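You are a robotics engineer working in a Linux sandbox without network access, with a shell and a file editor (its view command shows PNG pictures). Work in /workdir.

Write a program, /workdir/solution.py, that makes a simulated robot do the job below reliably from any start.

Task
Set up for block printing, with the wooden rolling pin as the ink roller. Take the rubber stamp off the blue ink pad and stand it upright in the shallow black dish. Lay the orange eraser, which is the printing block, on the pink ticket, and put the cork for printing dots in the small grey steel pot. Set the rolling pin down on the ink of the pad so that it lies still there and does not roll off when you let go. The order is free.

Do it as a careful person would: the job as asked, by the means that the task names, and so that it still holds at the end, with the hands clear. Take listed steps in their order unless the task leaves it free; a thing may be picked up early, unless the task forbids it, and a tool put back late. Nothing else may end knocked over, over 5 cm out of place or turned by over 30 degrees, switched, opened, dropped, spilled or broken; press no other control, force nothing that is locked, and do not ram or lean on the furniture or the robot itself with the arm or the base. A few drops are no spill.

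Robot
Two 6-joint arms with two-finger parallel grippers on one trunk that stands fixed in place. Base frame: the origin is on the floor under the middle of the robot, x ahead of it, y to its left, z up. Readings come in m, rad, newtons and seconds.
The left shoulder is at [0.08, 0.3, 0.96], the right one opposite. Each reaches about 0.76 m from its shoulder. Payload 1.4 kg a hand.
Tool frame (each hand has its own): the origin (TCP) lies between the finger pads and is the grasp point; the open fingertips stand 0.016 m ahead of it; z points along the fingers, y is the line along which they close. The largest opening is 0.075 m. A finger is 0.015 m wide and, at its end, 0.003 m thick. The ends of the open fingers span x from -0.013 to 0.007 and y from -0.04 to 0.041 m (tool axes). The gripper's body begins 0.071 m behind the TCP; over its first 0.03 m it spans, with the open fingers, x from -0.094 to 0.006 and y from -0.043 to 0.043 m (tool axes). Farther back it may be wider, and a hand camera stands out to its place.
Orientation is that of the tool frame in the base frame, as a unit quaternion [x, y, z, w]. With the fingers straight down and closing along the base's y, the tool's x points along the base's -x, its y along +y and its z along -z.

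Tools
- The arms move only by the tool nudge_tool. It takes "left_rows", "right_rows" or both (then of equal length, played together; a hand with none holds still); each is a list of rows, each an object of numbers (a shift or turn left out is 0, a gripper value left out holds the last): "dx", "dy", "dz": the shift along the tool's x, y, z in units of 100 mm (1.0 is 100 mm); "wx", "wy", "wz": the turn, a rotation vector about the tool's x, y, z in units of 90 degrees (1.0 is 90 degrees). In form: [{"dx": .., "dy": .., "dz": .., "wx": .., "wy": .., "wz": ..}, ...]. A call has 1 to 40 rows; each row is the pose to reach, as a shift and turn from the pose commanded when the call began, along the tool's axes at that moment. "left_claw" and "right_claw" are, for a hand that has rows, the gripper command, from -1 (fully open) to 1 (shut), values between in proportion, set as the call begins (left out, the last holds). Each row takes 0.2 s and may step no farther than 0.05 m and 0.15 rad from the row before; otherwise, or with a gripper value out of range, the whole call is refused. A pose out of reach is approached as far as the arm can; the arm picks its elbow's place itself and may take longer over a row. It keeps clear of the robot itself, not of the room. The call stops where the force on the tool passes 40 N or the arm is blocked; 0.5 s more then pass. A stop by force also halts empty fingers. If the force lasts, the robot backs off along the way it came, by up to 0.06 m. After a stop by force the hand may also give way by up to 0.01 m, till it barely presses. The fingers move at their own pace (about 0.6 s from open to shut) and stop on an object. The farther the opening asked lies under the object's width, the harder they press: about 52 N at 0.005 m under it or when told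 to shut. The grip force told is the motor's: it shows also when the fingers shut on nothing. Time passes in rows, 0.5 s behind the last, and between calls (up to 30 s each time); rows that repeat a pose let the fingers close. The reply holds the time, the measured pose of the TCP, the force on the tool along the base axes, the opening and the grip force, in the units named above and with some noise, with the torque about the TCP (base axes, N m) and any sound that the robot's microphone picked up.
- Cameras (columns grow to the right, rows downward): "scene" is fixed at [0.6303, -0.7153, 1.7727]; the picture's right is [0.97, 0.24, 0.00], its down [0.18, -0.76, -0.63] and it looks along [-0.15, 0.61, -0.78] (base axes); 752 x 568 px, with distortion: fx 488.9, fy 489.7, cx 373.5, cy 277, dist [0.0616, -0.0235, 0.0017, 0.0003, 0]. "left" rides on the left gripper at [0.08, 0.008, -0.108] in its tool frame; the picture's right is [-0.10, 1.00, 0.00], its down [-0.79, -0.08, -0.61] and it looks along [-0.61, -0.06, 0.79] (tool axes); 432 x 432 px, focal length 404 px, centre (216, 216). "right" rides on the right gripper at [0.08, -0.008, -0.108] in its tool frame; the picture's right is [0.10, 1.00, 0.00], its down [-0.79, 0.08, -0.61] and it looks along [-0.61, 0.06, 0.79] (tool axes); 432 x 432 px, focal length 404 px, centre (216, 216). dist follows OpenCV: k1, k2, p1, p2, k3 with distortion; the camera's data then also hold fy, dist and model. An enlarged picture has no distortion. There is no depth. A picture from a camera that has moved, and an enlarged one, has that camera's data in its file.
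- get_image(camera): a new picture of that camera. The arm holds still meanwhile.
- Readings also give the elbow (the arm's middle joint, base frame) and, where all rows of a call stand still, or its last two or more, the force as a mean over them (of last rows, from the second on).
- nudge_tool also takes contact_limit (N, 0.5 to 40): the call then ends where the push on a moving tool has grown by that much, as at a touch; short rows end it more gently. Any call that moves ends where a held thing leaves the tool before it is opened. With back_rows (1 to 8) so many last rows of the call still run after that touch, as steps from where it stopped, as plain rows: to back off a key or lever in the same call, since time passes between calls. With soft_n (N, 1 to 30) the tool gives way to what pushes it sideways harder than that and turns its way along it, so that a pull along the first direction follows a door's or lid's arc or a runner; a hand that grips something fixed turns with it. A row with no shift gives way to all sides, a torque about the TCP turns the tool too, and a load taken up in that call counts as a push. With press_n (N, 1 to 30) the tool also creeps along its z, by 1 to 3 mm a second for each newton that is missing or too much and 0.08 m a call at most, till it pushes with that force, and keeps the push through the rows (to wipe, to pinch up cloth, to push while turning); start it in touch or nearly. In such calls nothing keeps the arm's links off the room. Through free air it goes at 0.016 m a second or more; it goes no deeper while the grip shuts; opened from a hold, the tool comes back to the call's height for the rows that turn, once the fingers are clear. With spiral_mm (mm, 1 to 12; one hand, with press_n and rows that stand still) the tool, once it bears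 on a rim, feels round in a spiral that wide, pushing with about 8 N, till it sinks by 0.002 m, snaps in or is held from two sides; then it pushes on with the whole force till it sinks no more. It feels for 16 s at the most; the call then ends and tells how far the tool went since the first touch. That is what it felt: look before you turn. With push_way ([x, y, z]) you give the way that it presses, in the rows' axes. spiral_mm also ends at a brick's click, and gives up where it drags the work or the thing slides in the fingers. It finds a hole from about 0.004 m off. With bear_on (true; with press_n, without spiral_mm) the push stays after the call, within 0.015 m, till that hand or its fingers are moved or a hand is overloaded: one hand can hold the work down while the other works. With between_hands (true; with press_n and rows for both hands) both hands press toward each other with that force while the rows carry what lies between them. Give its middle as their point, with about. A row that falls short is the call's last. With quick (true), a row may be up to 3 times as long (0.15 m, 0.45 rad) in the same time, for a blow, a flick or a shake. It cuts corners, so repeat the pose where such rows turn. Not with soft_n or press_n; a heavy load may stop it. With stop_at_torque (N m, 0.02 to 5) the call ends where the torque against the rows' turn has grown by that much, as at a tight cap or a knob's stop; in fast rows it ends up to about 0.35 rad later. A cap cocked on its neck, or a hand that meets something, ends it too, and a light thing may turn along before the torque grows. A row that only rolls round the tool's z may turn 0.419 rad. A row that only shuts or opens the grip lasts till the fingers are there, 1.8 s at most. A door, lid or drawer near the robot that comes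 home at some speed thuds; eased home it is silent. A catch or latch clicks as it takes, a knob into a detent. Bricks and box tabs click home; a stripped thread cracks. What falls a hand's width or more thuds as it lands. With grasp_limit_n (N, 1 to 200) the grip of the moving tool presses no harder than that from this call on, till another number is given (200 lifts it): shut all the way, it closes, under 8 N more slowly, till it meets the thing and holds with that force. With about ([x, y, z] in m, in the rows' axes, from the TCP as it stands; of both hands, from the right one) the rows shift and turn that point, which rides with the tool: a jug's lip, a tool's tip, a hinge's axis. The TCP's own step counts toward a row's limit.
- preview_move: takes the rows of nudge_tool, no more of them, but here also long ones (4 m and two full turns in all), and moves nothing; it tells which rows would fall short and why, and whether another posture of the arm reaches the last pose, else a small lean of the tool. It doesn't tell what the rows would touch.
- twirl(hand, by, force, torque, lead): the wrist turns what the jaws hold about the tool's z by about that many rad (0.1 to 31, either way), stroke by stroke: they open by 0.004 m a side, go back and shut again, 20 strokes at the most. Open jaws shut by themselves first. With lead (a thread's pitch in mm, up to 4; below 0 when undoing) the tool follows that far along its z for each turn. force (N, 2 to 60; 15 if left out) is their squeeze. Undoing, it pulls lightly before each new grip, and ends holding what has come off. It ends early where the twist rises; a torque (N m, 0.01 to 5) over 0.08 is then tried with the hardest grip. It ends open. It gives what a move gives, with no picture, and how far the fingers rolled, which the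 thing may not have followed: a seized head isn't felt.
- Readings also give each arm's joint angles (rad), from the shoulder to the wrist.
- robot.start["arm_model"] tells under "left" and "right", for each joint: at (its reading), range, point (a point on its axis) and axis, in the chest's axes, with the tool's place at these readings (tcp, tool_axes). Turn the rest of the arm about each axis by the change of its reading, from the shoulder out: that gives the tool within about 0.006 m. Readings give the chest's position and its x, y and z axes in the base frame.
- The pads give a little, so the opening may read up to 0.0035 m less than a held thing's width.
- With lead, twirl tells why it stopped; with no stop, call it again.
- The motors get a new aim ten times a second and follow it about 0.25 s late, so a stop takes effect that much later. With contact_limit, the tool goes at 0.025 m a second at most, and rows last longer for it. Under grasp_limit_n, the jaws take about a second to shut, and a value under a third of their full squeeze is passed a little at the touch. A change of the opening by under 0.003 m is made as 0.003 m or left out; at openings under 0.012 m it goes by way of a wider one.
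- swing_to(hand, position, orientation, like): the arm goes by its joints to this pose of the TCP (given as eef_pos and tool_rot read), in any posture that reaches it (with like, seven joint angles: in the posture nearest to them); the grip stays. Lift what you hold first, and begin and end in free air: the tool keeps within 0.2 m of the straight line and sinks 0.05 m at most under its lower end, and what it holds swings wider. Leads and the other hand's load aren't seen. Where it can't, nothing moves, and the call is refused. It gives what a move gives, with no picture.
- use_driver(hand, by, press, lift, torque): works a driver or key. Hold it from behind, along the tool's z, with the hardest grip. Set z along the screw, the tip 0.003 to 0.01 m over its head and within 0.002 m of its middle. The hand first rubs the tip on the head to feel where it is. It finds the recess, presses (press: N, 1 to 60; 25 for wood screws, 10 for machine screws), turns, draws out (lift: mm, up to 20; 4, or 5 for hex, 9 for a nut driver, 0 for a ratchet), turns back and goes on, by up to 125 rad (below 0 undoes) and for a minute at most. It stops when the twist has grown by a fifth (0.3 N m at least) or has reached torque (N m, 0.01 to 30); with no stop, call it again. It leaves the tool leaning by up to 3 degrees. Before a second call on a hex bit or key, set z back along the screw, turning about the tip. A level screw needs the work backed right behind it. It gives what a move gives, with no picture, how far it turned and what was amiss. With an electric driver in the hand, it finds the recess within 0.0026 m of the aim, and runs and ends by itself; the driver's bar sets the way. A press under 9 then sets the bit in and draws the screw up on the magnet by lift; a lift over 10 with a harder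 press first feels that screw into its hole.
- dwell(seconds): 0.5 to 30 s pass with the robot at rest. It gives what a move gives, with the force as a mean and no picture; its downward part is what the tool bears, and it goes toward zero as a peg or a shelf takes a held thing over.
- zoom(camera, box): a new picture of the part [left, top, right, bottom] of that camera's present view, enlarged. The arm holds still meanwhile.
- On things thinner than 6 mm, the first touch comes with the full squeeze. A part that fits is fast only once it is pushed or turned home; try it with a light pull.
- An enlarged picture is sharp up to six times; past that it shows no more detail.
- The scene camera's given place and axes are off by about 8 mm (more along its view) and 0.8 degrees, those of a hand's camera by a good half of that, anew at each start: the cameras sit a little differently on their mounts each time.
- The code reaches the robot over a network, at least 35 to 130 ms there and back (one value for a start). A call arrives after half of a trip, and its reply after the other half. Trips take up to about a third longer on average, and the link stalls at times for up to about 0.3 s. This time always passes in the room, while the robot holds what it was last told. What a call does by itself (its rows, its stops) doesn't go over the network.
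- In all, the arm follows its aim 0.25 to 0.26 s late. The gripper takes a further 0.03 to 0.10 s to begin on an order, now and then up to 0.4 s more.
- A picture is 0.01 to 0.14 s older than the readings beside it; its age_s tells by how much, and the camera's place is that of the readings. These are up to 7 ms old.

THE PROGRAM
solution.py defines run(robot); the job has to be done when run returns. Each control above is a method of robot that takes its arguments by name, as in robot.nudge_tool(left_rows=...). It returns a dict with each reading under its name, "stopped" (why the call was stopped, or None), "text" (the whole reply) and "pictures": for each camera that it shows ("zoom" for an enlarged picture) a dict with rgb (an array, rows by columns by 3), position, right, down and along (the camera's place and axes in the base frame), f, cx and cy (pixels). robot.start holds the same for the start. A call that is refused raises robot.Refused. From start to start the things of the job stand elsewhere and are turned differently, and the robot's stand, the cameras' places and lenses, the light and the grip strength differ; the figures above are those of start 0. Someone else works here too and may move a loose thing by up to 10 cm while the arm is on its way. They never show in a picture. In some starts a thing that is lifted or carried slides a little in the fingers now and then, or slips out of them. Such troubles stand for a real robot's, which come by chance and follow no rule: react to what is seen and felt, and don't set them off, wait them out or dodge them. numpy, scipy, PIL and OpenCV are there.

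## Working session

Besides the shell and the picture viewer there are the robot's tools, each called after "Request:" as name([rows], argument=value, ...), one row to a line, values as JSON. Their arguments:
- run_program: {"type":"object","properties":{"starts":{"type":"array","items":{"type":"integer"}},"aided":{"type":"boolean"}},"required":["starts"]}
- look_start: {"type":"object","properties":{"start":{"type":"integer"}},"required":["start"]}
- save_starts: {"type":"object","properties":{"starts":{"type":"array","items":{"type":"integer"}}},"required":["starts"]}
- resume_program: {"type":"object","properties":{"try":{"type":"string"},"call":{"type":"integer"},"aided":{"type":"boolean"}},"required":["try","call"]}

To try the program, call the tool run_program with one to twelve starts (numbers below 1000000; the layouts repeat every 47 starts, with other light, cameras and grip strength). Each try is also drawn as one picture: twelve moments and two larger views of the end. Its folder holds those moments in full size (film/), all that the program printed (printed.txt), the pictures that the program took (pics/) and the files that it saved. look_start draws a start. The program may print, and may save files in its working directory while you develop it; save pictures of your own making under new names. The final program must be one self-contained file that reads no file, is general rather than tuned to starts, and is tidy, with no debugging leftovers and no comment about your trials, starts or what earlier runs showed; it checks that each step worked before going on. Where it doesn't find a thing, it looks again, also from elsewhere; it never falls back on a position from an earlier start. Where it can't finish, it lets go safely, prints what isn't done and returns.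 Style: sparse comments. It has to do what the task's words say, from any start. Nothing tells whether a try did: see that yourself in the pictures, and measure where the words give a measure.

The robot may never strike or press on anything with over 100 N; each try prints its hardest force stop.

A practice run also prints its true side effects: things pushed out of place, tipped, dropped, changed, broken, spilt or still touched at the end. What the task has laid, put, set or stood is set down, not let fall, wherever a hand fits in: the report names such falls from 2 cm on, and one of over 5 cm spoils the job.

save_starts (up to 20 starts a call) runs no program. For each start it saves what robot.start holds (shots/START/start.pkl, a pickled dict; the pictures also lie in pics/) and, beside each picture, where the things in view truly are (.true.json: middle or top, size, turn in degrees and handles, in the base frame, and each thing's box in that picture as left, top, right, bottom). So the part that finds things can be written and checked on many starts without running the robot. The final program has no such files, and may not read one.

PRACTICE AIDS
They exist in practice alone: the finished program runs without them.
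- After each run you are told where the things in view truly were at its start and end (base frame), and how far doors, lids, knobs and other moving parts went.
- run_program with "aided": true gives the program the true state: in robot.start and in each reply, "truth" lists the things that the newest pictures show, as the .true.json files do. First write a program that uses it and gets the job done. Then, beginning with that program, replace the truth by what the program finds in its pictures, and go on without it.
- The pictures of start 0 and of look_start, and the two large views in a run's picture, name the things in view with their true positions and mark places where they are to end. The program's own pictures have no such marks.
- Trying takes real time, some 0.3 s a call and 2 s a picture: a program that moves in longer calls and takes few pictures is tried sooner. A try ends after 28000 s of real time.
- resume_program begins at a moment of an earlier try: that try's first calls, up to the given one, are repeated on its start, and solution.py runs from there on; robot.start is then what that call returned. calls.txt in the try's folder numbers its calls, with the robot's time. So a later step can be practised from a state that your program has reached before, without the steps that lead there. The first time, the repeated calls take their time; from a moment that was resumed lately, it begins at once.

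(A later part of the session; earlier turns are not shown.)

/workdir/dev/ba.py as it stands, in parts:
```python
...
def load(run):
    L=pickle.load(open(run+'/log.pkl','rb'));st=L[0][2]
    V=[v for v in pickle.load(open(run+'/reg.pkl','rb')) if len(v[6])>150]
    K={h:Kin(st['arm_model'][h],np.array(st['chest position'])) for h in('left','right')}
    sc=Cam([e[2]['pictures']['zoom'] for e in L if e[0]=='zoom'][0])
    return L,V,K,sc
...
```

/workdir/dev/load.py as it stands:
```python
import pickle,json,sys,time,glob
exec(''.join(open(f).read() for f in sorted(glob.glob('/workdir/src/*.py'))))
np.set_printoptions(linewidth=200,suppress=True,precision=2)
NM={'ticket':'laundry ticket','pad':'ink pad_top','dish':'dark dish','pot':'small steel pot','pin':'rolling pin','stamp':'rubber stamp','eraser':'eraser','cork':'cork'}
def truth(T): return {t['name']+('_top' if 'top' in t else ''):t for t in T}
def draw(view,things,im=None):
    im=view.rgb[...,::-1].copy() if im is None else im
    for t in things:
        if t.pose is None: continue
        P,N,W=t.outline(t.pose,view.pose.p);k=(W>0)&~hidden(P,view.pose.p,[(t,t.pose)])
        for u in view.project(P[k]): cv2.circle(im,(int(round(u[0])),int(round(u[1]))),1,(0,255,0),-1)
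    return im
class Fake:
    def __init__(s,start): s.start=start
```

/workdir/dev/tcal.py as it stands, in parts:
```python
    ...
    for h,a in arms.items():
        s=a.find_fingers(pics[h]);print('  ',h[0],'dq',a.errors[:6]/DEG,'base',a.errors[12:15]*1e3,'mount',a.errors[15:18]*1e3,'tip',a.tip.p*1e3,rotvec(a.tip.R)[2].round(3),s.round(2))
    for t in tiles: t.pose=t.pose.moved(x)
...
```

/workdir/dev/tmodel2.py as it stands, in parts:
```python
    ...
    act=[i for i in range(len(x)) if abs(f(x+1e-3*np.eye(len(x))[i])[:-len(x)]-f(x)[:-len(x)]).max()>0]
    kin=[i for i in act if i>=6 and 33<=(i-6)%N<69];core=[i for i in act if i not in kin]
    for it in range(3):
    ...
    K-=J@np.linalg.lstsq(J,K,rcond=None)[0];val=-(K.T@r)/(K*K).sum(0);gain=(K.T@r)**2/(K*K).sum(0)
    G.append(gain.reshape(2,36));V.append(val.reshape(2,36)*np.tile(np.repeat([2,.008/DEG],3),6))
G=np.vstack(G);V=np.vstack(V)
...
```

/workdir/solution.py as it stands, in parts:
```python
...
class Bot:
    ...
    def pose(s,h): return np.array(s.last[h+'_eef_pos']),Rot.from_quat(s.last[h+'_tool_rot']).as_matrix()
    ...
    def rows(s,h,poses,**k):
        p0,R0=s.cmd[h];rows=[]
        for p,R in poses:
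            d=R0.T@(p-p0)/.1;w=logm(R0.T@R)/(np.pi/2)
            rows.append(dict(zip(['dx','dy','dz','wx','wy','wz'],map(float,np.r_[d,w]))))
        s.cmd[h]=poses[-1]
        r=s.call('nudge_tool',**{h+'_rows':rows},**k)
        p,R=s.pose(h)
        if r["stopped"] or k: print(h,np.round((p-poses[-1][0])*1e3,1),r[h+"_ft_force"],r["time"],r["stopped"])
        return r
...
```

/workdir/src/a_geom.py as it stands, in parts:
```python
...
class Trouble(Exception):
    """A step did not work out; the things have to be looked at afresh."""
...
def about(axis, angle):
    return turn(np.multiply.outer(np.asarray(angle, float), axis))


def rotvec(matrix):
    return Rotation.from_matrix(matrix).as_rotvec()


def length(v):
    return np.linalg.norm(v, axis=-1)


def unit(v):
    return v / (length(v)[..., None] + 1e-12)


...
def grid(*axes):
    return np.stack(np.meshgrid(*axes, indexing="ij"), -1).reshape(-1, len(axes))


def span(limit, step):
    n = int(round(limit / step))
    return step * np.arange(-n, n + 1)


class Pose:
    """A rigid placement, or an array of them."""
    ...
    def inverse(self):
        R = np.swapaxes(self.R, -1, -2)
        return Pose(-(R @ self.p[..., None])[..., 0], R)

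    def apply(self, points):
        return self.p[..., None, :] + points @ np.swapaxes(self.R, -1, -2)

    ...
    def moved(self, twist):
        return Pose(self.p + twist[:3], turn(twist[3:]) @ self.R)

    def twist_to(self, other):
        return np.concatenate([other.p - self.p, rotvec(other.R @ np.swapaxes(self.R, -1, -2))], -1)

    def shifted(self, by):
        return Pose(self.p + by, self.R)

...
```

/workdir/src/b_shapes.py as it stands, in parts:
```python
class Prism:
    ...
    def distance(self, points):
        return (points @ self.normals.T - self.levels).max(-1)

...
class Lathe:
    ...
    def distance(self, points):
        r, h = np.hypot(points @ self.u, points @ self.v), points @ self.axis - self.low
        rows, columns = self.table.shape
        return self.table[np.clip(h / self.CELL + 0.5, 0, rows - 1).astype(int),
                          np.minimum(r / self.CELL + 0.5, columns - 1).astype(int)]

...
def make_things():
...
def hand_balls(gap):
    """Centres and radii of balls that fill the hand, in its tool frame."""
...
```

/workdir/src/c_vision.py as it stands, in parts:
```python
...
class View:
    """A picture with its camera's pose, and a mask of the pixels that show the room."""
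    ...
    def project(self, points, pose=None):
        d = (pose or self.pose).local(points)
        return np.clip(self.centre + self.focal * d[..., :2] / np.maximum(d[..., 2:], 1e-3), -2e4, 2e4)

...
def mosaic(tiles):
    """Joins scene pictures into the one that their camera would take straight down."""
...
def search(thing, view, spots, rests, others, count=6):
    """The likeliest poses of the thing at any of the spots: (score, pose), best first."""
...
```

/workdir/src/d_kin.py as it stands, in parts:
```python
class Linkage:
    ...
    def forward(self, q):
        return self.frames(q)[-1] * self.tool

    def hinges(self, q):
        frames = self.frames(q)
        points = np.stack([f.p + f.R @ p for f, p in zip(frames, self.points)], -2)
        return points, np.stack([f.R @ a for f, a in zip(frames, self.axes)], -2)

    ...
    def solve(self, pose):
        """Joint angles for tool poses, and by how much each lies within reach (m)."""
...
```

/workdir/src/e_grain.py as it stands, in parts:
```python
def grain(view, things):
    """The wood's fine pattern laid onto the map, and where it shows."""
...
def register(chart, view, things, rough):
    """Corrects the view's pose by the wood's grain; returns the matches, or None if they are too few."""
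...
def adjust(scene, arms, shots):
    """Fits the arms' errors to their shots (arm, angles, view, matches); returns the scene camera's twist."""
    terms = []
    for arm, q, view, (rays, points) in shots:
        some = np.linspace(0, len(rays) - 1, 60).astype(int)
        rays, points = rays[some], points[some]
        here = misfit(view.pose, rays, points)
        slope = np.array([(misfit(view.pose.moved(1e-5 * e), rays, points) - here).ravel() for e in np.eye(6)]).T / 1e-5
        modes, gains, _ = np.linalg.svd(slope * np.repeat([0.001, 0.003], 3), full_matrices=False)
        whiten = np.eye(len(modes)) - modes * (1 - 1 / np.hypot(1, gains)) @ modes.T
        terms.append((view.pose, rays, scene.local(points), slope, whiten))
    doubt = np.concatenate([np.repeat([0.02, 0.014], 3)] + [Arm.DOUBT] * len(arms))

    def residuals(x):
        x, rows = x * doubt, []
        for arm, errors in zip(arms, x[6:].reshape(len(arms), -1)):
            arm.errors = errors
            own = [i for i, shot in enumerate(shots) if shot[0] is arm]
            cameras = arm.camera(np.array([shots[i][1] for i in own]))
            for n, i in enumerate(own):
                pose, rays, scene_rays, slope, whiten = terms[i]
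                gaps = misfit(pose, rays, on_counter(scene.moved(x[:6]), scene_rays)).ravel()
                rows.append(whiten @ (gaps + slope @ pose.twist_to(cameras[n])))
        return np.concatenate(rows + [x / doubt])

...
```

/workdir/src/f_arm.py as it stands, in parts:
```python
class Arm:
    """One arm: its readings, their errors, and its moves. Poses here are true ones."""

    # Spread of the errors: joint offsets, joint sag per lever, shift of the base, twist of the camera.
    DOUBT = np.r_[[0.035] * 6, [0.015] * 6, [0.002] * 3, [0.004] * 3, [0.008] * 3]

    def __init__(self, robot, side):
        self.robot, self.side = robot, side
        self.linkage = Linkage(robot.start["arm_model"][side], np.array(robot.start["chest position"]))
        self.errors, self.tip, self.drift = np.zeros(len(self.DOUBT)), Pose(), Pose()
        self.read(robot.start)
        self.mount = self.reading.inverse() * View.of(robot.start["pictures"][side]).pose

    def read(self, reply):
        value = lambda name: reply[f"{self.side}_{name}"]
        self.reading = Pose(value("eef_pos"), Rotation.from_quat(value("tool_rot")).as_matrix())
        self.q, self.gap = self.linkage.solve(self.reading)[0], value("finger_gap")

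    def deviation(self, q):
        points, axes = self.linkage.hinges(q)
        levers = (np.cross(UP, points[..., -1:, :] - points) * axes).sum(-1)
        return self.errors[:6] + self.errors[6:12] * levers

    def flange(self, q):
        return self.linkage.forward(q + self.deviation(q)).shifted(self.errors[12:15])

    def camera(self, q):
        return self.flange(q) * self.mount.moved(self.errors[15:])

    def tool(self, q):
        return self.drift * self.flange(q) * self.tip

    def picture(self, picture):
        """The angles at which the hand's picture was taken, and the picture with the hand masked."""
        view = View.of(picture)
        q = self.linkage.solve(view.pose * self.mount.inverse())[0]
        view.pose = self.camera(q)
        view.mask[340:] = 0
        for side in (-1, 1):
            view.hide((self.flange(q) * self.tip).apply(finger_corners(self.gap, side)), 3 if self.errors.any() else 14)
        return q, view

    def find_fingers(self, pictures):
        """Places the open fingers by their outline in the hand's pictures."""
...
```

```bash
cd /workdir; sed -i 's/kin=\[i for i in act if i>=6 and 33<=(i-6)%N<69\]/kin=[i for i in act if i>=6 and 33<=(i-6)%N<69 and (i-6)%N!=37]/; s/gain.reshape(2,36)/np.insert(gain.reshape(2,35),4,0,1)/; s/val.reshape(2,36)/np.insert(val.reshape(2,35),4,0,1)/' dev/tmodel2.py
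sed -i "s/^    G.append/    print(f'chi {np.sum(f(x)**2):.0f} rms',np.sqrt((f(x,1)**2).mean(0)),'scene',x[:3]*20,x[3:6]*.014\/DEG,'mount',x[21:24]*4,x[21+N:24+N]*4,'ry',x[[43,43+N]]*.008\/DEG);[print('   dq',x[6+k:12+k]*.035\/DEG,'sag',x[12+k:18+k]*.015\/DEG,'lash',x[27+k:33+k]*.005\/DEG) for k in (0,N)]\n    G.append/" dev/tmodel2.py; python3 dev/tmodel2.py
```

```text
runs/008_start3
chi 3174 rms [0.42 0.8  0.6  0.16 0.07 0.09] scene [-31.31  -7.05 -10.02] [ 0.24 -0.43 -0.99] mount [-2.24 -1.29  7.48] [ 4.44  2.3  -8.6 ] ry [-0.93 -0.8 ]
   dq [0.79 0.26 0.48 0.69 0.06 1.3 ] sag [0.   1.19 0.27 0.55 1.67 0.  ] lash [-0.12 -0.04  0.02  0.05 -0.13 -0.14]
   dq [-0.97  0.18  0.75  2.38 -0.44 -3.93] sag [0.   0.79 0.38 0.51 1.03 0.  ] lash [-0.09 -0.03 -0.03  0.01 -0.08 -0.05]
runs/008_start12
chi 2722 rms [0.42 0.48 0.57 0.11 0.08 0.09] scene [31.17 -7.5  -5.67] [-0.31  0.66 -1.02] mount [ 3.75 -0.47 -1.01] [2.75 4.81 3.28] ry [-0.89 -0.67]
   dq [ 1.06  0.5  -0.04 -3.59 -0.69 -1.89] sag [0.   0.73 0.31 0.76 1.55 0.  ] lash [-0.12 -0.03 -0.    0.01 -0.09 -0.07]
   dq [-1.25  0.21  0.4  -1.23 -0.15 -0.12] sag [0.   0.62 0.19 0.52 1.01 0.  ] lash [-0.14 -0.05 -0.05  0.01 -0.05 -0.04]
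runs/008_start26
chi 3131 rms [0.32 0.61 0.5  0.08 0.1  0.1 ] scene [ 6.67 -6.88 -3.  ] [ 0.14 -0.23  0.57] mount [ 1.3   2.83 -5.36] [ 0.77  2.84 -7.41] ry [-0.94 -0.61]
   dq [-0.48  0.86 -0.56 -1.28 -0.49  2.18] sag [0.   1.01 0.68 0.86 1.57 0.  ] lash [-0.14 -0.02  0.01  0.02 -0.11 -0.05]
   dq [ 0.98 -0.24  0.57 -2.53  1.83  0.18] sag [ 0.    1.04 -0.16  0.54  0.8   0.  ] lash [-0.14 -0.05 -0.03 -0.02 -0.07 -0.07]
joint 0 y [ 3.  3.  0.  0. 25. 25.] [-1.07  1.07 -0.15  0.15 -2.88  2.89]
joint 4 y [ 0.  7.  0.  6.  4. 14.] [-0.31  1.56  0.28  1.4  -0.88  2.33]
joint 2 y [ 0.  5.  0.  6.  4. 15.] [-0.31  1.3   0.28  1.4  -0.88  2.33]
joint 1 y [ 0.  5.  0.  6.  4. 15.] [-0.31  1.3   0.28  1.4  -0.88  2.33]
joint 3 y [ 0.  4.  0.  6.  4. 15.] [-0.31  1.25  0.28  1.4  -0.88  2.33]
joint 0 rx [ 2.  2.  0.  3. 12.  8.] [ 0.09 -0.09 -0.02 -0.11  0.23 -0.2 ]
joint 1 z [ 3. 17.  0.  4.  1.  2.] [-1.48 -4.11 -0.39 -1.86  0.68  1.43]
joint 0 z [ 3. 17.  0.  4.  1.  2.] [-1.48 -4.1  -0.4  -1.85  0.68  1.43]
joint 0 x [6. 7. 5. 4. 0. 0.] [-11.23  11.1  -10.04   9.5    1.29  -1.53]
joint 1 rz [0. 4. 1. 5. 3. 6.] [ 0.37 -2.32 -0.85 -2.75  1.82 -3.19]
```

```bash
cd /workdir; python3 - <<'E'
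s=open('src/f_arm.py').read()
s=s.replace('''    # Spread of the errors: joint offsets, joint sag per lever, shift of the base, twist of the camera.
    DOUBT = np.r_[[0.035] * 6, [0.015] * 6, [0.002] * 3, [0.004] * 3, [0.008] * 3]''','''    # Spread of the errors: joint offsets, joint sag per lever, twist of the base, twist of the camera.
    DOUBT = np.r_[[0.015] * 3, [0.04] * 3, [0.02] * 6, [0.001] * 3, 0.004, 0.02, 0, [0.0045] * 3, [0.008] * 3]''')
s=s.replace('''        levers = (np.cross(UP, points[..., -1:, :] - points) * axes).sum(-1)
''','''        hand = self.linkage.forward(q).apply(np.array([(-0.03, 0, -0.1)]))
        levers = (np.cross(UP, hand - points) * axes).sum(-1)
''')
s=s.replace('''    def flange(self, q):
        return self.linkage.forward(q + self.deviation(q)).shifted(self.errors[12:15])
''','''    def base(self):
        foot = Pose(self.linkage.points[0])
        return foot.moved(self.errors[12:18]) * foot.inverse()

    def flange(self, q):
        return self.base() * self.linkage.forward(q + self.deviation(q))
''').replace("errors[15:]","errors[18:]")
open('src/f_arm.py','w').write(s)
s=open('src/e_grain.py').read()
s=s.replace("        x, rows = x * doubt, []\n        for arm, errors in zip(arms, x[6:].reshape(len(arms), -1)):","        rows = [x]\n        for arm, errors in zip(arms, (x * doubt)[6:].reshape(len(arms), -1)):").replace("scene.moved(x[:6]), scene_rays","scene.moved((x * doubt)[:6]), scene_rays").replace("np.concatenate(rows + [x / doubt])","np.concatenate(rows)").replace("np.repeat([0.001, 0.003], 3), full","np.repeat([0.0006, 0.002], 3), full")
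open('src/e_grain.py','w').write(s)
E
sed -i "s/'base',a.errors\[12:15\]\*1e3,'mount',a.errors\[15:18\]\*1e3/'base',a.errors[15:17]\/DEG,'mount',a.errors[18:21]*1e3/" dev/tcal.py
python3 dev/tcal.py runs/008_start{3,12,26} > /tmp/o1 & python3 dev/tcal.py runs/009_start{2,4,5,13} >/tmp/o2; wait; cat /tmp/o1 /tmp/o2
```

```text
runs/008_start3  563 445 460 385 506 185 524 664 532 599 570 460 264 663 6 8 2s scene [-24.44  -1.77   3.53] [0.19 0.06 0.06]
   l dq [0.5  0.12 0.35 1.02 0.08 1.22] base [ 0.2  -0.62] mount [-3.01 -1.4   6.  ] tip [-2.88  0.   -3.12] -0.01 0.87
   r dq [-0.82  0.12  0.53  2.39 -0.57 -4.1 ] base [ 0.01 -0.63] mount [ 3.02  2.91 -7.73] tip [-1.2   1.2  -0.24] 0.01 0.9
   ticket0.97(-5,-5) pad0.74(-11,-4) dish0.79(-13,-5) pot0.68(-3,-8) pin0.73(-8,-3) stamp0.67(-9,-4) eraser0.85(-4,-5) cork0.71(-8,-7)
   drift rms [0.72 1.38 0.67 0.2  0.27 0.16] max [1.69 2.29 1.26 0.34 0.51 0.43] fail 0 26
runs/008_start12  474 497 590 430 496 257 475 556 530 577 361 696 232 599 5 8 3s scene [ 26.98 -15.21   4.4 ] [-0.66 -0.17 -0.36]
   l dq [ 0.66  0.47 -0.07 -3.2  -0.64 -1.93] base [ 0.04 -0.99] mount [ 4.1  -0.83 -2.84] tip [-1.44  0.   -4.08] -0.01 0.84
   r dq [-0.98  0.01 -0.04 -1.09 -0.25 -0.26] base [ 0.01 -0.51] mount [1.01 5.4  4.72] tip [-1.2   1.52  0.64] 0.0 0.92
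   ticket0.97(14,-9) pad0.71(5,-9) dish0.71(7,-4) pot0.71(13,-3) pin0.71(9,-5) stamp0.68(8,-7) eraser0.79(9,-5) cork0.67(11,-5)
   drift rms [0.89 1.11 1.18 0.23 0.12 0.19] max [2.05 2.34 2.   0.47 0.27 0.4 ] fail 0 26
runs/008_start26  541 497 464 480 466 523 444 517 627 584 604 568 271 560 5 9 1s scene [ 16.34   1.59 -15.91] [-0.27  0.19  1.4 ]
   l dq [-0.77  0.57 -0.46 -1.03 -0.48  2.16] base [ 0.32 -0.55] mount [ 1.05  1.91 -7.  ] tip [ 0.72 -0.72 -4.08] 0.0 0.82
   r dq [ 0.98 -0.42  0.42 -2.67  1.87 -0.07] base [ 0.14 -0.54] mount [-0.25  3.31 -6.4 ] tip [-1.52  0.   -0.88] 0.007 0.86
   ticket0.97(5,4) pad0.72(8,1) dish0.72(7,1) pot0.71(4,-2) pin0.66(8,4) stamp0.62(7,2) eraser0.80(5,3) cork0.59(7,2)
   drift rms [1.72 1.34 0.83 0.19 0.18 0.15] max [3.   2.29 1.63 0.34 0.29 0.26] fail 0 26
runs/009_start2  519 486 636 475 464 564 401 541 537 710 0 644 5 8 1s scene [ 8.04 -1.39 14.43] [-1.09  0.57 -1.35]
   l dq [ 0.01 -0.04  0.2  -1.77 -0.8  -4.3 ] base [ 0.36 -0.62] mount [5.95 3.39 3.43] tip [-0.32  0.48 -4.96] -0.002 0.8
   r dq [-0.37  0.35 -0.04 -0.69 -0.05 -1.92] base [-0.32 -0.82] mount [ 2.48  1.77 -0.34] tip [ 0.72  1.68 -3.36] 0.01 0.75
   ticket0.95(7,-2) pad0.79(2,-2) dish0.68(2,-3) pot0.71(3,-1) pin0.61(5,2) stamp0.72(5,-3) eraser0.82(6,-1) cork0.67(6,-1)
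   drift rms [0.56 0.84 0.32 0.09 0.04 0.22] max [0.98 1.33 0.59 0.15 0.06 0.31] fail 0 6
runs/009_start4  600 561 738 734 802 828 814 476 680 649 578 704 5 9 2s scene [ 6.77  5.9  10.23] [-0.13 -0.15  1.21]
   l dq [-1.31  0.01  0.72 -0.8  -1.76  0.34] base [ 0.23 -0.89] mount [-1.65 -3.14 -1.24] tip [ 1.68 -0.72 -2.88] -0.009 0.9
   r dq [ 0.88  0.02 -0.11 -1.05  1.16 -0.23] base [-0.16 -0.49] mount [ 7.29 -1.85 -5.63] tip [ 0.48 -1.2  -3.12] 0.0 0.74
   ticket0.96(-1,6) pad0.70(4,4) dish0.78(7,5) pot0.67(1,1) pin0.70(5,4) stamp0.68(3,4) eraser0.65(3,5) cork0.65(1,2)
   drift rms [0.38 1.16 0.41 0.1  0.06 0.24] max [0.56 1.69 0.76 0.18 0.11 0.32] fail 0 6
runs/009_start5  630 536 581 834 609 733 533 405 509 542 556 667 5 9 1s scene [-26.46  13.08  -0.98] [0.76 0.48 1.19]
   l dq [-1.24  0.05  0.22  2.96  0.93  3.48] base [ 0.09 -0.06] mount [ 2.54 -1.83 -6.43] tip [ 0.88 -1.2  -0.32] 0.0 0.91
   r dq [ 1.64 -0.13  0.21 -0.79  1.7   0.15] base [-0.27 -0.65] mount [-8.14 -3.87  7.67] tip [ 0.   -1.2  -4.56] -0.01 0.75
   ticket0.96(-9,10) pad0.73(-1,6) dish0.67(3,7) pot0.72(-11,11) pin0.62(-1,4) stamp0.59(-2,4) eraser0.84(-8,12) cork0.65(-4,11)
   drift rms [0.48 1.14 0.72 0.09 0.1  0.22] max [0.82 2.1  1.63 0.12 0.21 0.37] fail 0 6
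runs/009_start13  622 431 493 504 488 516 409 414 660 573 671 736 5 9 1s scene [  3.6   -8.53 -14.2 ] [-0.13 -0.5  -1.06]
   l dq [-0.24 -0.49  0.58  0.36 -1.04 -1.14] base [ 0.15 -0.08] mount [-4.27 -1.09 -5.72] tip [ 0.   -1.68 -2.4 ] 0.0 0.8
   r dq [-0.89 -0.25  0.43  1.66 -1.26 -0.48] base [-0.11 -0.3 ] mount [-1.32 -0.61  2.47] tip [-1.2   1.2  -1.76] 0.023 0.74
   ticket0.95(-5,-4) pad0.70(-7,-4) dish0.70(-5,-1) pot0.70(-3,0) pin0.65(-6,-3) stamp0.63(-7,-5) eraser0.83(-6,-1) cork0.74(-5,-2)
   drift rms [0.41 1.11 0.54 0.12 0.06 0.25] max [0.81 1.99 0.98 0.21 0.11 0.35] fail 0 6
```

```bash
cd /workdir; cat > dev/tlag.py <<'E'
exec(open('dev/load.py').read())
for run in sys.argv[1:]:
    L=pickle.load(open(run+'/log.pkl','rb'))
    for h in SIDES:
        a=Arm(Fake(L[0][2]),h);prev=a.q;X=[];Y=[]
        for e in L:
            if e[0]=='nudge_tool' and h+'_rows' in e[1]:
                a.read(e[2]);c=a.linkage.solve(Pose(*e[3][h]))[0];d=a.q-prev;prev=a.q
                P,A=a.linkage.hinges(a.q);hand=a.linkage.forward(a.q).apply(np.array([[-.03,0,-.1]]));lv=(np.cross(UP,hand-P)*A).sum(-1)
                X.append(np.c_[np.sign(d)*(abs(d)>.03),np.ones(6),lv,np.sign(d)*abs(lv)]);Y.append((c-a.q)/DEG)
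        X=np.array(X);Y=np.array(Y);o=[]
        for j in range(6):
            k=X[:,j,0]!=0;M=X[k,j][:,:3];w=np.linalg.solve(M.T@M+np.diag([0,0,.01]),M.T@Y[k,j]);o.append(np.r_[w,np.std(M@w-Y[k,j])])
        o=np.array(o).T;print(run[9:],h[0],'lag',o[0],'bias',o[1],'lev',o[2],'res',o[3])
E
python3 dev/tlag.py runs/008_start{3,12,26} runs/009_start{2,4,5}
```

```text
start3 l lag [0.19 0.68 0.47 0.53 0.41 0.24] bias [-0.05  0.19  0.45 -0.07 -0.07 -0.05] lev [ 0.   -0.84 -0.52  0.58 -0.91 -1.16] res [0.32 0.32 0.85 0.47 0.22 0.32]
start3 r lag [0.16 0.41 0.32 0.45 0.44 0.28] bias [ 0.07 -0.18 -1.32  0.19  0.01 -0.05] lev [ 0.    1.19  4.07 -0.92 -1.16 -0.86] res [0.37 0.55 0.95 0.53 0.28 0.24]
start12 l lag [0.14 0.46 0.3  0.15 0.37 0.23] bias [ 0.09 -0.46  0.52  0.17  0.11  0.17] lev [ 0.    1.76 -2.1  -0.28 -1.7   0.79] res [0.14 0.37 0.57 0.45 0.19 0.19]
start12 r lag [0.16 0.38 0.35 0.49 0.33 0.37] bias [ 0.03  0.07 -0.11 -0.32  0.02 -0.06] lev [ 0.    0.04  0.45  4.25 -1.34 -1.06] res [0.2  0.21 0.34 0.27 0.17 0.18]
start26 l lag [0.17 0.63 0.52 0.29 0.42 0.26] bias [-0.06  0.28  0.52  0.11  0.01 -0.02] lev [ 0.   -0.24 -2.29  0.47 -1.6  -0.49] res [0.13 0.3  0.42 0.32 0.14 0.15]
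start26 r lag [0.19 0.52 0.51 0.36 0.32 0.36] bias [ 0.1  -0.07  0.15 -0.01  0.09 -0.12] lev [ 0.    0.51 -0.31 -1.66 -0.96 -0.93] res [0.15 0.26 0.52 0.34 0.13 0.19]
start2 l lag [0.37 0.77 0.51 0.13 0.27 0.39] bias [-0.1   0.73  0.2   0.35  0.12  0.08] lev [ 0.   -1.47 -1.15 -3.37 -0.75  0.64] res [0.27 0.23 0.37 0.19 0.32 0.18]
start2 r lag [0.34 0.59 0.31 0.35 0.46 0.39] bias [-0.08  0.71 -0.41 -0.5  -0.02 -0.14] lev [ 0.   -1.51  0.88  2.73 -0.03 -1.26] res [0.21 0.33 0.52 0.44 0.25 0.26]
start4 l lag [0.17 0.62 0.24 0.39 0.17 0.21] bias [-0.08  0.97 -0.24  0.09 -0.11 -0.03] lev [ 0.   -2.53  0.52 -2.17 -1.1  -0.17] res [0.2  0.27 0.38 0.24 0.3  0.18]
start4 r lag [0.26 0.54 0.15 0.43 0.18 0.31] bias [ 0.03  0.4   0.08 -0.16 -0.06  0.04] lev [ 0.   -1.42  0.1  -0.77 -2.12  0.11] res [0.13 0.21 0.17 0.25 0.22 0.17]
start5 l lag [0.28 0.54 0.36 0.52 0.17 0.33] bias [ 0.    0.78 -0.68 -0.2  -0.2  -0.02] lev [ 0.   -1.96  1.96  0.79 -2.38  0.62] res [0.27 0.18 0.31 0.17 0.36 0.16]
start5 r lag [0.15 0.52 0.33 0.35 0.28 0.19] bias [-0.16  0.53 -0.29 -0.1  -0.16 -0.01] lev [ 0.   -1.35  0.67  1.92  0.13 -0.16] res [0.23 0.21 0.25 0.18 0.2  0.09]
```

```bash
cd /workdir; python3 - <<'E'
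s=open('src/f_arm.py').read()
s=s.replace('''        self.mount = self.reading.inverse() * View.of(robot.start["pictures"][side]).pose
''','''        self.mount = self.reading.inverse() * View.of(robot.start["pictures"][side]).pose
        self.command, self.target = self.reading, self.q
        self.bias, self.heading = np.zeros(6), np.zeros(6)
''')
s=s.replace('''0, [0.0045] * 3, [0.008] * 3]
''','''0, [0.0045] * 3, [0.008] * 3]
    # How far friction holds each joint behind its command.
    LAG = np.array([0.17, 0.5, 0.4, 0.37, 0.35, 0.27]) * DEG
''')
s=s.replace('''    def picture(self, picture):''','''    def reach(self, pose):
        """How far within reach tool poses are (m)."""
        q, slack = self.linkage.solve((self.drift * self.base()).inverse() * pose * self.tip.inverse())
        q = q - self.errors[:6]
        room = np.minimum(q - self.linkage.range[:, 0], self.linkage.range[:, 1] - q).min(-1)
        return np.minimum(slack, 0.1 * room)

    def joints(self, pose):
        q = self.linkage.solve((self.drift * self.base()).inverse() * pose * self.tip.inverse())[0]
        return q - self.deviation(q - self.errors[:6])

    def picture(self, picture):''')
s=s.rstrip()+'''

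    def swing(self, q):
        """Goes by the joints; the commanded pose is known again afterwards."""
        self.command, self.target = self.linkage.forward(q), q
        self.read(self.robot.swing_to(hand=self.side, position=self.command.p.tolist(), like=np.insert(q, 2, 0).tolist(),
                                      orientation=Rotation.from_matrix(self.command.R).as_quat().tolist()))
        self.bias, self.heading = np.zeros(6), np.clip((q - self.q) / self.LAG, -1, 1)

    def play(self, poses, **options):
        for first in range(0, len(poses.p), 24):
            part = poses[first:first + 24]
            steps = self.command.inverse() * part
            rows = [dict(zip(("dx", "dy", "dz", "wx", "wy", "wz"), row))
                    for row in np.hstack([steps.p / 0.1, rotvec(steps.R) / (90 * DEG)]).tolist()]
            reply = self.robot.nudge_tool(**{f"{self.side}_rows": rows}, **options)
            self.read(reply)
            self.command = part[-1]
            if reply["stopped"]:
                self.swing(self.q)
                raise Trouble(f"the {self.side} arm was stopped: {reply['stopped']}")

    def follow(self, waypoints, pace, learn=True):
        """Goes through joint angles at a pace in m a row, leading each joint by its lag, and eases in."""
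        path = np.vstack([self.q, waypoints])
        path = np.vstack([np.linspace(a, b, 8, endpoint=False) for a, b in zip(path, path[1:])] + [path[-1]])
        poses = self.linkage.forward(path)
        twists = poses[:-1].twist_to(poses[1:])
        way = np.r_[0, np.cumsum(np.maximum(length(twists[:, :3]), 0.3 * length(twists[:, 3:])) + 1e-9)]
        marks = [way[-1]]
        while (step := min(pace, 0.001 + 0.6 * (way[-1] - marks[0]), 0.002 + 0.5 * marks[0])) < marks[0]:
            marks.insert(0, marks[0] - step)
        rows = np.array([np.interp(marks, way, column) for column in path.T]).T
        aims = []
        for before, q in zip(np.vstack([self.q, rows]), rows):
            self.heading = np.clip(self.heading + (q - before) / (0.05 * DEG), -1, 1)
            aims.append(q + self.bias + self.LAG * self.heading)
        self.target = path[-1]
        self.play(self.linkage.forward(np.array(aims)))
        if learn:
            self.bias = self.bias + self.target - self.q

    def line(self, pose, pace, learn=True):
        start = self.tool(self.q)
        twist = start.twist_to(pose)
        count = int(length(twist[:3]) / 0.01) + 1
        self.follow([self.joints(start.moved(twist * (k + 1) / count)) for k in range(count)], pace, learn)

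    def grip(self, gap, **options):
        options[f"{self.side}_claw"] = float(np.clip(1 - 2 * gap / OPEN, -1, 1))
        self.play(Pose([self.command.p] * 4, [self.command.R] * 4), **options)


'''
open('src/f_arm.py','w').write(s)
E
cat > src/h_scene.py <<'E'
PARKED = np.array([-1.4, -0.25, 1.1, 1.2, 1.57, 0])
READY = np.array([0, -0.25, 1.1, 1.2, 1.57, 0])
OUTLOOKS = np.array([[0.3, 0.4, 1, 1.2, 1.3, -1.9], [0.8, 0.5, 1.3, 0.65, 2.4, -0.9], [0.6, 0, 1.5, 1.2, 2.3, -0.6],
                     [-0.1, 0.4, 1, 1.3, 0.7, 0.8], [0.4, 0.3, 1, 1.4, 1.6, 1], [0.5, -0.1, 1.7, 0.7, 1.5, 1.7]])


class Scene:
    """What is known of the counter, and the ways of looking at it."""

    def __init__(self, robot):
        self.robot, self.things = robot, make_things()
        self.arms = [Arm(robot, side) for side in SIDES]
        self.overview = View.of(robot.start["pictures"]["scene"])
        self.twist = np.zeros(6)
        self.chart = None

    def tile(self, x, y, half):
        uv = self.overview.project(grid([x - 0.25, x + 0.25], [y - half, y + half], [COUNTER]))
        size = self.overview.mask.shape[::-1]
        box = np.r_[uv.min(0).clip(0, size), uv.max(0).clip(0, size)].astype(int).tolist()
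        view = View.of(self.robot.zoom(camera="scene", box=box)["pictures"]["zoom"])
        view.pose = view.pose.moved(self.twist)
        return view

    def find_all(self, view):
        th = self.things
        for t in th.values():
            t.pose = None
        for n, t in th.items():
            spots = grid(np.arange(.36, .84, .005), np.arange(-.62, .62, .005), [COUNTER])
            if n == 'stamp': spots = grid(span(.02, .004), span(.02, .004), [.014]) + th['pad'].pose.p
            t.score, t.pose = search(t, view, spots, t.rests, [(x, x.pose) for x in th.values() if x.pose])[0]
        self.chart = grain(view, th.values())[0]

    def calibrate(self):
        for arm in self.arms:
            arm.line(arm.reading.shifted([-0.02, 0, max(0.0, 1.025 - arm.reading.p[2])]), 0.03, False)
            arm.follow([PARKED], 0.035, False)
            arm.swing(PARKED)
        tiles = [self.tile(0.6, y, 0.17) for y in (-0.42, -0.14, 0.14, 0.42)]
        self.find_all(mosaic(tiles))
        shots, pictures = [], {arm: [] for arm in self.arms}
        for arm in self.arms:
            arm.follow([READY], 0.035)
            for q in OUTLOOKS:
                arm.follow([q], 0.035)
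                pictures[arm].append(self.robot.get_image(camera=arm.side)["pictures"][arm.side])
                q, view = arm.picture(pictures[arm][-1])
                if matches := register(self.chart, view, self.things.values(), True):
                    shots.append((arm, q, view, matches))
            arm.follow([READY, PARKED], 0.035)
        self.twist = adjust(tiles[0].pose, self.arms, shots)
        for arm in self.arms:
            arm.find_fingers(pictures[arm])
        for view in tiles:
            view.pose = view.pose.moved(self.twist)
        self.find_all(mosaic(tiles))

    def locate(self, arm):
        """Takes the hand's picture and corrects the arm's pose by it."""
        q, view = arm.picture(self.robot.get_image(camera=arm.side)["pictures"][arm.side])
        view.registered = register(self.chart, view, self.things.values(), False)
        arm.drift = view.pose * arm.camera(q).inverse()
        return view


E
cat > dev/hook.py <<'E'
import pickle as _pk, time as _tm
np.set_printoptions(linewidth=200,suppress=True,precision=2)
class Logged:
    def __init__(s,r): s._r=r;s.start=r.start;s.Refused=r.Refused;s.log=[('start',{},r.start)];s.last=r.start
    def __getattr__(s,n):
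        f=getattr(s._r,n)
        def g(**k):
            r=f(**k);s.log.append((n,k,r))
            if 'time' in r:s.last=r
            return r
        return g
_run=run
def run(robot):
    r=Logged(robot);t=_tm.time();c=_tm.process_time()
    try:_run(r)
    finally:
        print('real',round(_tm.time()-t),'cpu',round(_tm.process_time()-c),'sim',r.last['time'],'calls',len(r.log));_pk.dump(r.log,open('log.pkl','wb'))
E
cat > dev/e1.py <<'E'
_f=Arm.follow
def follow(s,w,pace,learn=True):
    q0=s.q;_f(s,w,pace,learn);aim=s.linkage.solve(s.command)[0]
    s.robot.log.append(('note',dict(side=s.side,q0=q0,q=s.q,aim=aim,target=s.target,heading=s.heading,pace=pace,learn=learn),{}))
Arm.follow=follow
def run(robot):
    S=Scene(robot);S.calibrate()
    for arm in S.arms:
        foot=arm.linkage.points[0];arm.follow([READY],.035);print(arm.side,'tip',arm.tip.p*1e3)
        for tilt,roll,r in ((10,0,.42),(28,0,.53),(42,0,.6)):
            best=None
            for a in span(50,5)*DEG:
              for dr in (0,-.02,-.04):
                P=Pose(np.r_[foot[:2],0]+about(UP,a)@[r+dr,0,0],about(UP,a+roll*DEG)@about(EY,-tilt*DEG)@DOWN)
                c,rad=hand_balls(.03);P=P.shifted(UP*(COUNTER-(P.apply(c)[:,2]-rad).min()))
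                d=min((t.distance(P.apply(c))-rad).min() for t in S.things.values())
                if .4<P.p[0] and abs(P.p[1])<.5 and arm.reach(P.shifted(UP*.04-.02*unit(P.p-foot)))>.004 and arm.reach(P)>.004 and (best is None or d>best[0]):best=(d,P)
            if best is None or best[0]<.015:print('skip',tilt);continue
            P=best[1];H=P.shifted(UP*.04-.02*unit(P.p-foot));q=arm.joints(H);up=np.array([0,-.25,0,0,0,0])
            arm.drift=Pose();arm.grip(.03);arm.follow([q+up,q],.03)
            err=lambda P:(arm.tool(arm.q).p-P.p)*1e3
            print(' tilt',tilt,'reach',round(arm.reach(P),3),'arrive',err(H),end=' ')
            before=arm.tool(arm.q);v=S.locate(arm);print('drift',before.twist_to(arm.tool(arm.q))*np.repeat([1e3,1/DEG],3),len(v.registered[0]) if v.registered else None)
            T=P.shifted(UP*.012);arm.line(T,.008);print('   at12',err(T),end=' ')
            arm.line(T,.008);print(err(T),end=' ');arm.line(T,.008);print(err(T),end=' ');arm.read(robot.dwell(seconds=5));print('dwell',err(T))
            before=arm.tool(arm.q);v=S.locate(arm);print('   drift2',before.twist_to(arm.tool(arm.q))*np.repeat([1e3,1/DEG],3),len(v.registered[0]) if v.registered else None)
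            o=[];q0=arm.q
            for z in (6,3,0,-3,-6,-10):
                aim=arm.joints(P.shifted(UP*z/1e3))+arm.bias+arm.LAG*np.sign(arm.joints(P.shifted(-UP*.01))-q0)
                arm.play(arm.linkage.forward(np.array([aim,aim])));o.append((err(P)[2],robot.last[arm.side+'_ft_force'][2]))
            print('   z,F',np.round(o,1).tolist(),err(P))
            arm.line(H,.008);arm.follow([q+up],.03)
        arm.grip(OPEN);arm.follow([READY,PARKED],.035)
E
cat > dev/mk.sh <<'E'
#!/bin/bash
# mk.sh [extra files]: development build
cd /workdir; cat src/*.py "$@" dev/hook.py > solution.py; python3 -m py_compile solution.py
E
chmod +x dev/mk.sh; dev/mk.sh dev/e1.py
```

```text
(no output)
```

Request:
run_program(starts=[3,12], aided=true)

```text
start 3: the program ran to its end; ended at 312 s after 148 calls; force stops 0; side effects: none; picture: runs/010_start3/film.png
truly, at the start (base frame, m): rubber stamp middle [0.514, -0.139, 0.963], turned -90.0 degrees; dark dish middle [0.629, -0.391, 0.926], turned -51.0 degrees; eraser middle [0.552, 0.158, 0.916], turned 49.0 degrees; laundry ticket middle [0.654, 0.166, 0.911], turned -122.0 degrees; cork middle [0.613, -0.019, 0.921], turned 135.0 degrees; small steel pot middle [0.453, 0.275, 0.943], turned -32.0 degrees; rolling pin middle [0.413, -0.128, 0.938], turned -90.0 degrees; ink pad top [0.514, -0.139, 0.924], turned -90.0 degrees; ink pad middle [0.55, -0.139, 0.918], turned -90.0 degrees
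truly, at the end (base frame, m): rubber stamp middle [0.514, -0.139, 0.963], turned -90.0 degrees; dark dish middle [0.629, -0.391, 0.926], turned -51.0 degrees; eraser middle [0.552, 0.158, 0.916], turned 49.0 degrees; laundry ticket middle [0.654, 0.166, 0.911], turned -122.0 degrees; cork middle [0.613, -0.019, 0.921], turned 135.0 degrees; small steel pot middle [0.453, 0.275, 0.943], turned -32.0 degrees; rolling pin middle [0.413, -0.128, 0.938], turned -90.0 degrees; ink pad top [0.514, -0.139, 0.924], turned -90.0 degrees
truly, parts that move: tap spout turns from 0 (shut) to 60 (open) degrees: 0 at the start, 0 to 0 on the way, 0 at the end; tap lever turns from 0 (shut) to 40 (open) degrees: 0 at the start, 0 to 0 on the way, 0 at the end
left tip [-1.68 -0.72 -3.12]
 tilt 10 reach 0.043 arrive [-4.74  0.78  3.87] drift [ 1.4  -2.53 -0.19 -0.22 -0.08 -0.04] 161
   at12 [5.39 0.49 3.42] [-0.04  0.58 -3.91] [-0.04 -0.45  1.11] dwell [ 0.24 -0.85  1.6 ]
   drift2 [-0.35  1.03 -0.52 -0.2   0.45 -0.13] 85
   z,F [[6.2, 2.3], [6.0, 3.1], [5.9, 4.4], [5.6, 5.3], [5.5, 5.9], [5.3, 6.8]] [0.01 0.13 5.28]
 tilt 28 reach 0.037 arrive [-0.09  4.09  4.52] drift [-0.13 -0.54 -0.21 -0.42  0.12  0.25] 213
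   at12 [-0.43 -2.02 -3.62] [-1.    1.44 -1.07] [ 1.13 -0.86 -2.52] dwell [ 1.23 -1.06 -2.41]
   drift2 [-0.32 -0.34 -0.64  0.3   0.08  0.21] 91
   z,F [[8.4, 1.7], [6.3, 2.3], [5.8, 4.5], [5.7, 4.2], [5.3, 4.7], [5.1, 5.3]] [-0.13  0.37  5.07]
 tilt 42 reach 0.031 arrive [1.68 2.2  8.56] drift [ 1.3  -2.93 -1.04 -0.17  0.08  0.03] 147
   at12 [-2.49  1.17  0.24] [ 3.73 -1.22  1.7 ] [ -2.39   0.74 -10.74] dwell [ -2.39   0.64 -10.34]
   drift2 [-1.23  3.05  1.08  0.17 -0.08 -0.03] None
   z,F [[7.0, 2.3], [4.0, 0.4], [0.0, 1.2], [-3.8, 0.4], [-5.6, 0.6], [-7.1, 1.8]] [-0.51  0.09 -7.12]
right tip [-0.48  1.2  -0.48]
 tilt 10 reach 0.05 arrive [-2.26 -3.39  3.95] drift [ 0.94  2.65 -0.96  0.27 -0.07  0.02] 202
   at12 [1.77 0.34 4.56] [-0.51  0.17 -2.04] [-0.19  0.9  -0.02] dwell [-0.2   1.   -0.22]
   drift2 [ 0.01 -0.47 -0.34  0.14  0.02  0.01] 137
   z,F [[2.0, 1.5], [1.5, 1.5], [1.5, 2.0], [1.3, 3.5], [1.0, 6.9], [0.8, 8.2]] [-0.14 -0.87  0.79]
 tilt 28 reach 0.037 arrive [1.11 0.19 1.6 ] drift [-0.75  1.93 -0.11  0.08  0.16  0.14] 575
   at12 [-0.9  -3.07 -0.29] [-0.36 -0.26 -2.59] [-0.85  0.05 -2.06] dwell [-0.75  0.24 -1.66]
   drift2 [ 0.13 -1.6  -1.07 -0.09  0.11 -0.21] 353
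   z,F [[2.9, 2.3], [2.1, 1.6], [1.7, 1.4], [1.5, 2.0], [1.4, 3.7], [1.1, 5.3]] [-0.59  0.38  1.1 ]
 tilt 42 reach 0.032 arrive [ 2.84  5.13 12.78] drift [-1.25  0.77 -0.    0.05  0.21 -0.09] 623
   at12 [-2.3  -3.1  -4.75] [-0.37  0.82 -2.11] [-0.36 -2.04 -5.75] dwell [-0.24 -1.74 -5.05]
   drift2 [ 0.64  1.93 -2.62 -0.03 -0.02  0.18] 274
   z,F [[6.0, -0.3], [3.3, 1.9], [1.5, 1.8], [1.3, 3.6], [1.1, 3.0], [0.8, 4.3]] [0.4  0.5  0.82]
real 234 cpu 20 sim 312.2 calls 209

start 12: the program ran to its end; ended at 320 s after 148 calls; force stops 0; side effects: none; picture: runs/010_start12/film.png
truly, at the start (base frame, m): rubber stamp middle [0.514, -0.087, 0.963], turned -90.0 degrees; dark dish middle [0.671, -0.302, 0.926], turned -162.0 degrees; eraser middle [0.61, 0.13, 0.916], turned 131.0 degrees; laundry ticket middle [0.622, 0.298, 0.913], turned -43.0 degrees; cork middle [0.488, 0.076, 0.921], turned -171.0 degrees; small steel pot middle [0.476, 0.207, 0.943], turned 67.0 degrees; rolling pin middle [0.425, -0.087, 0.938], turned -90.0 degrees; ink pad top [0.514, -0.087, 0.924], turned -90.0 degrees; ink pad middle [0.55, -0.087, 0.918], turned -90.0 degrees; cupboard door middle [0.427, -0.145, 0.51], turned to 0.0 degrees (shut 0.0, open 94.0)
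truly, at the end (base frame, m): rubber stamp middle [0.514, -0.087, 0.963], turned -90.0 degrees; dark dish middle [0.671, -0.302, 0.926], turned -162.0 degrees; eraser middle [0.61, 0.13, 0.916], turned 131.0 degrees; laundry ticket middle [0.711, 0.254, 0.911], turned -42.0 degrees; cork middle [0.488, 0.076, 0.921], turned -171.0 degrees; small steel pot middle [0.476, 0.207, 0.943], turned 67.0 degrees; rolling pin middle [0.425, -0.087, 0.938], turned -90.0 degrees; ink pad top [0.514, -0.087, 0.924], turned -90.0 degrees
truly, parts that move: cupboard door turns from 0 (shut) to 94 (open) degrees: 0 at the start, 0 to 0 on the way, 0 at the end; tap lever turns from 0 (shut) to 40 (open) degrees: 0 at the start, 0 to 0 on the way, 0 at the end
left tip [ 0.    0.48 -6.  ]
 tilt 10 reach 0.041 arrive [-3.79  3.27  2.26] drift [ 0.3   1.81 -2.22 -0.18 -0.21  0.06] 325
   at12 [ 2.84 -1.02  0.39] [-2.14  0.15 -2.  ] [4.95 0.41 3.25] dwell [4.95 0.31 3.45]
   drift2 [-0.56  0.37  0.01 -0.07  0.16  0.09] 274
   z,F [[3.3, 2.4], [3.2, 5.5], [3.0, 5.9], [3.0, 7.0], [3.0, 9.1], [3.0, 11.6]] [-2.66 -0.84  3.04]
 tilt 28 reach 0.071 arrive [ 3.95 -1.07 10.85] drift [ 2.14 -0.47 -3.38 -0.14 -0.33 -0.18] 143
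   at12 [-1.64 -1.52 -0.21] [-0.8  0.9 -2.1] [-2.08 -1.85 -1.97] dwell [-1.79 -1.96 -1.57]
   drift2 [-2.09  1.6   1.09  0.14  0.41  0.23] 29
   z,F [[7.8, 0.4], [5.2, 2.2], [5.2, 4.8], [5.0, 5.9], [4.8, 6.9], [4.8, 9.1]] [ 0.93 -0.35  4.79]
 tilt 42 reach 0.029 arrive [ 1.41  3.18 12.71] drift [-0. -0.  0. -0. -0. -0.] None
   at12 [-0.77 -3.56 -4.67] [ 1.47  1.54 -0.43] [-3.07 -2.32 -6.44] dwell [-3.85 -2.4  -6.96]
   drift2 [ 0.  0.  0. -0.  0.  0.] None
   z,F [[6.2, 0.5], [5.8, 0.8], [3.5, 1.4], [-1.7, -0.7], [-3.0, 1.2], [-7.1, 1.2]] [-0.35  1.79 -7.14]
right tip [ 0.72  1.2  -2.64]
 tilt 10 reach 0.044 arrive [-3.9  -1.6   3.71] drift [ 0.62  0.33 -2.64  0.33 -0.14  0.22] 251
   at12 [ 2.9  -1.67  1.79] [ 0.4   0.35 -0.07] [-0.13 -0.45  0.03] dwell [-0.22 -0.34 -0.18]
   drift2 [ 0.4  -0.81 -1.48  0.04 -0.18 -0.12] 143
   z,F [[5.4, 0.5], [2.5, 1.0], [-0.4, 4.1], [-0.4, 4.9], [-0.5, 7.9], [-0.7, 9.7]] [-0.6   0.13 -0.66]
 tilt 28 reach 0.036 arrive [ 0.24 -0.79  7.99] drift [-0.26 -1.22 -2.79  0.46  0.09 -0.03] 309
   at12 [-2.19  0.85  0.61] [ 0.73  0.21 -1.39] [-0.45  0.34 -1.6 ] dwell [-0.38 -0.15 -3.21]
   drift2 [ 0.12  0.77 -0.34 -0.21 -0.   -0.27] 111
   z,F [[2.5, -2.8], [2.5, 1.6], [1.5, 3.7], [1.2, 4.8], [1.0, 3.6], [0.4, 5.6]] [-0.37  0.81  0.39]
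 tilt 42 reach 0.049 arrive [-0.54 -1.45  2.96] drift [ 1.41  0.3  -3.52  0.58  0.02  0.12] 152
   at12 [ 1.63 -0.59  3.58] [-0.15 -0.36 -0.81] [ 0.38  1.25 -1.  ] dwell [ 0.18  1.05 -0.91]
   drift2 [ 5.65 -0.64 -2.49 -0.9  -2.29 -1.35] 35
   z,F [[3.6, -1.9], [3.6, 1.5], [1.6, 1.8], [-2.0, 3.9], [-2.2, 4.0], [-2.4, 5.4]] [-1.63  0.93 -2.42]
real 234 cpu 19 sim 319.5 calls 209
```

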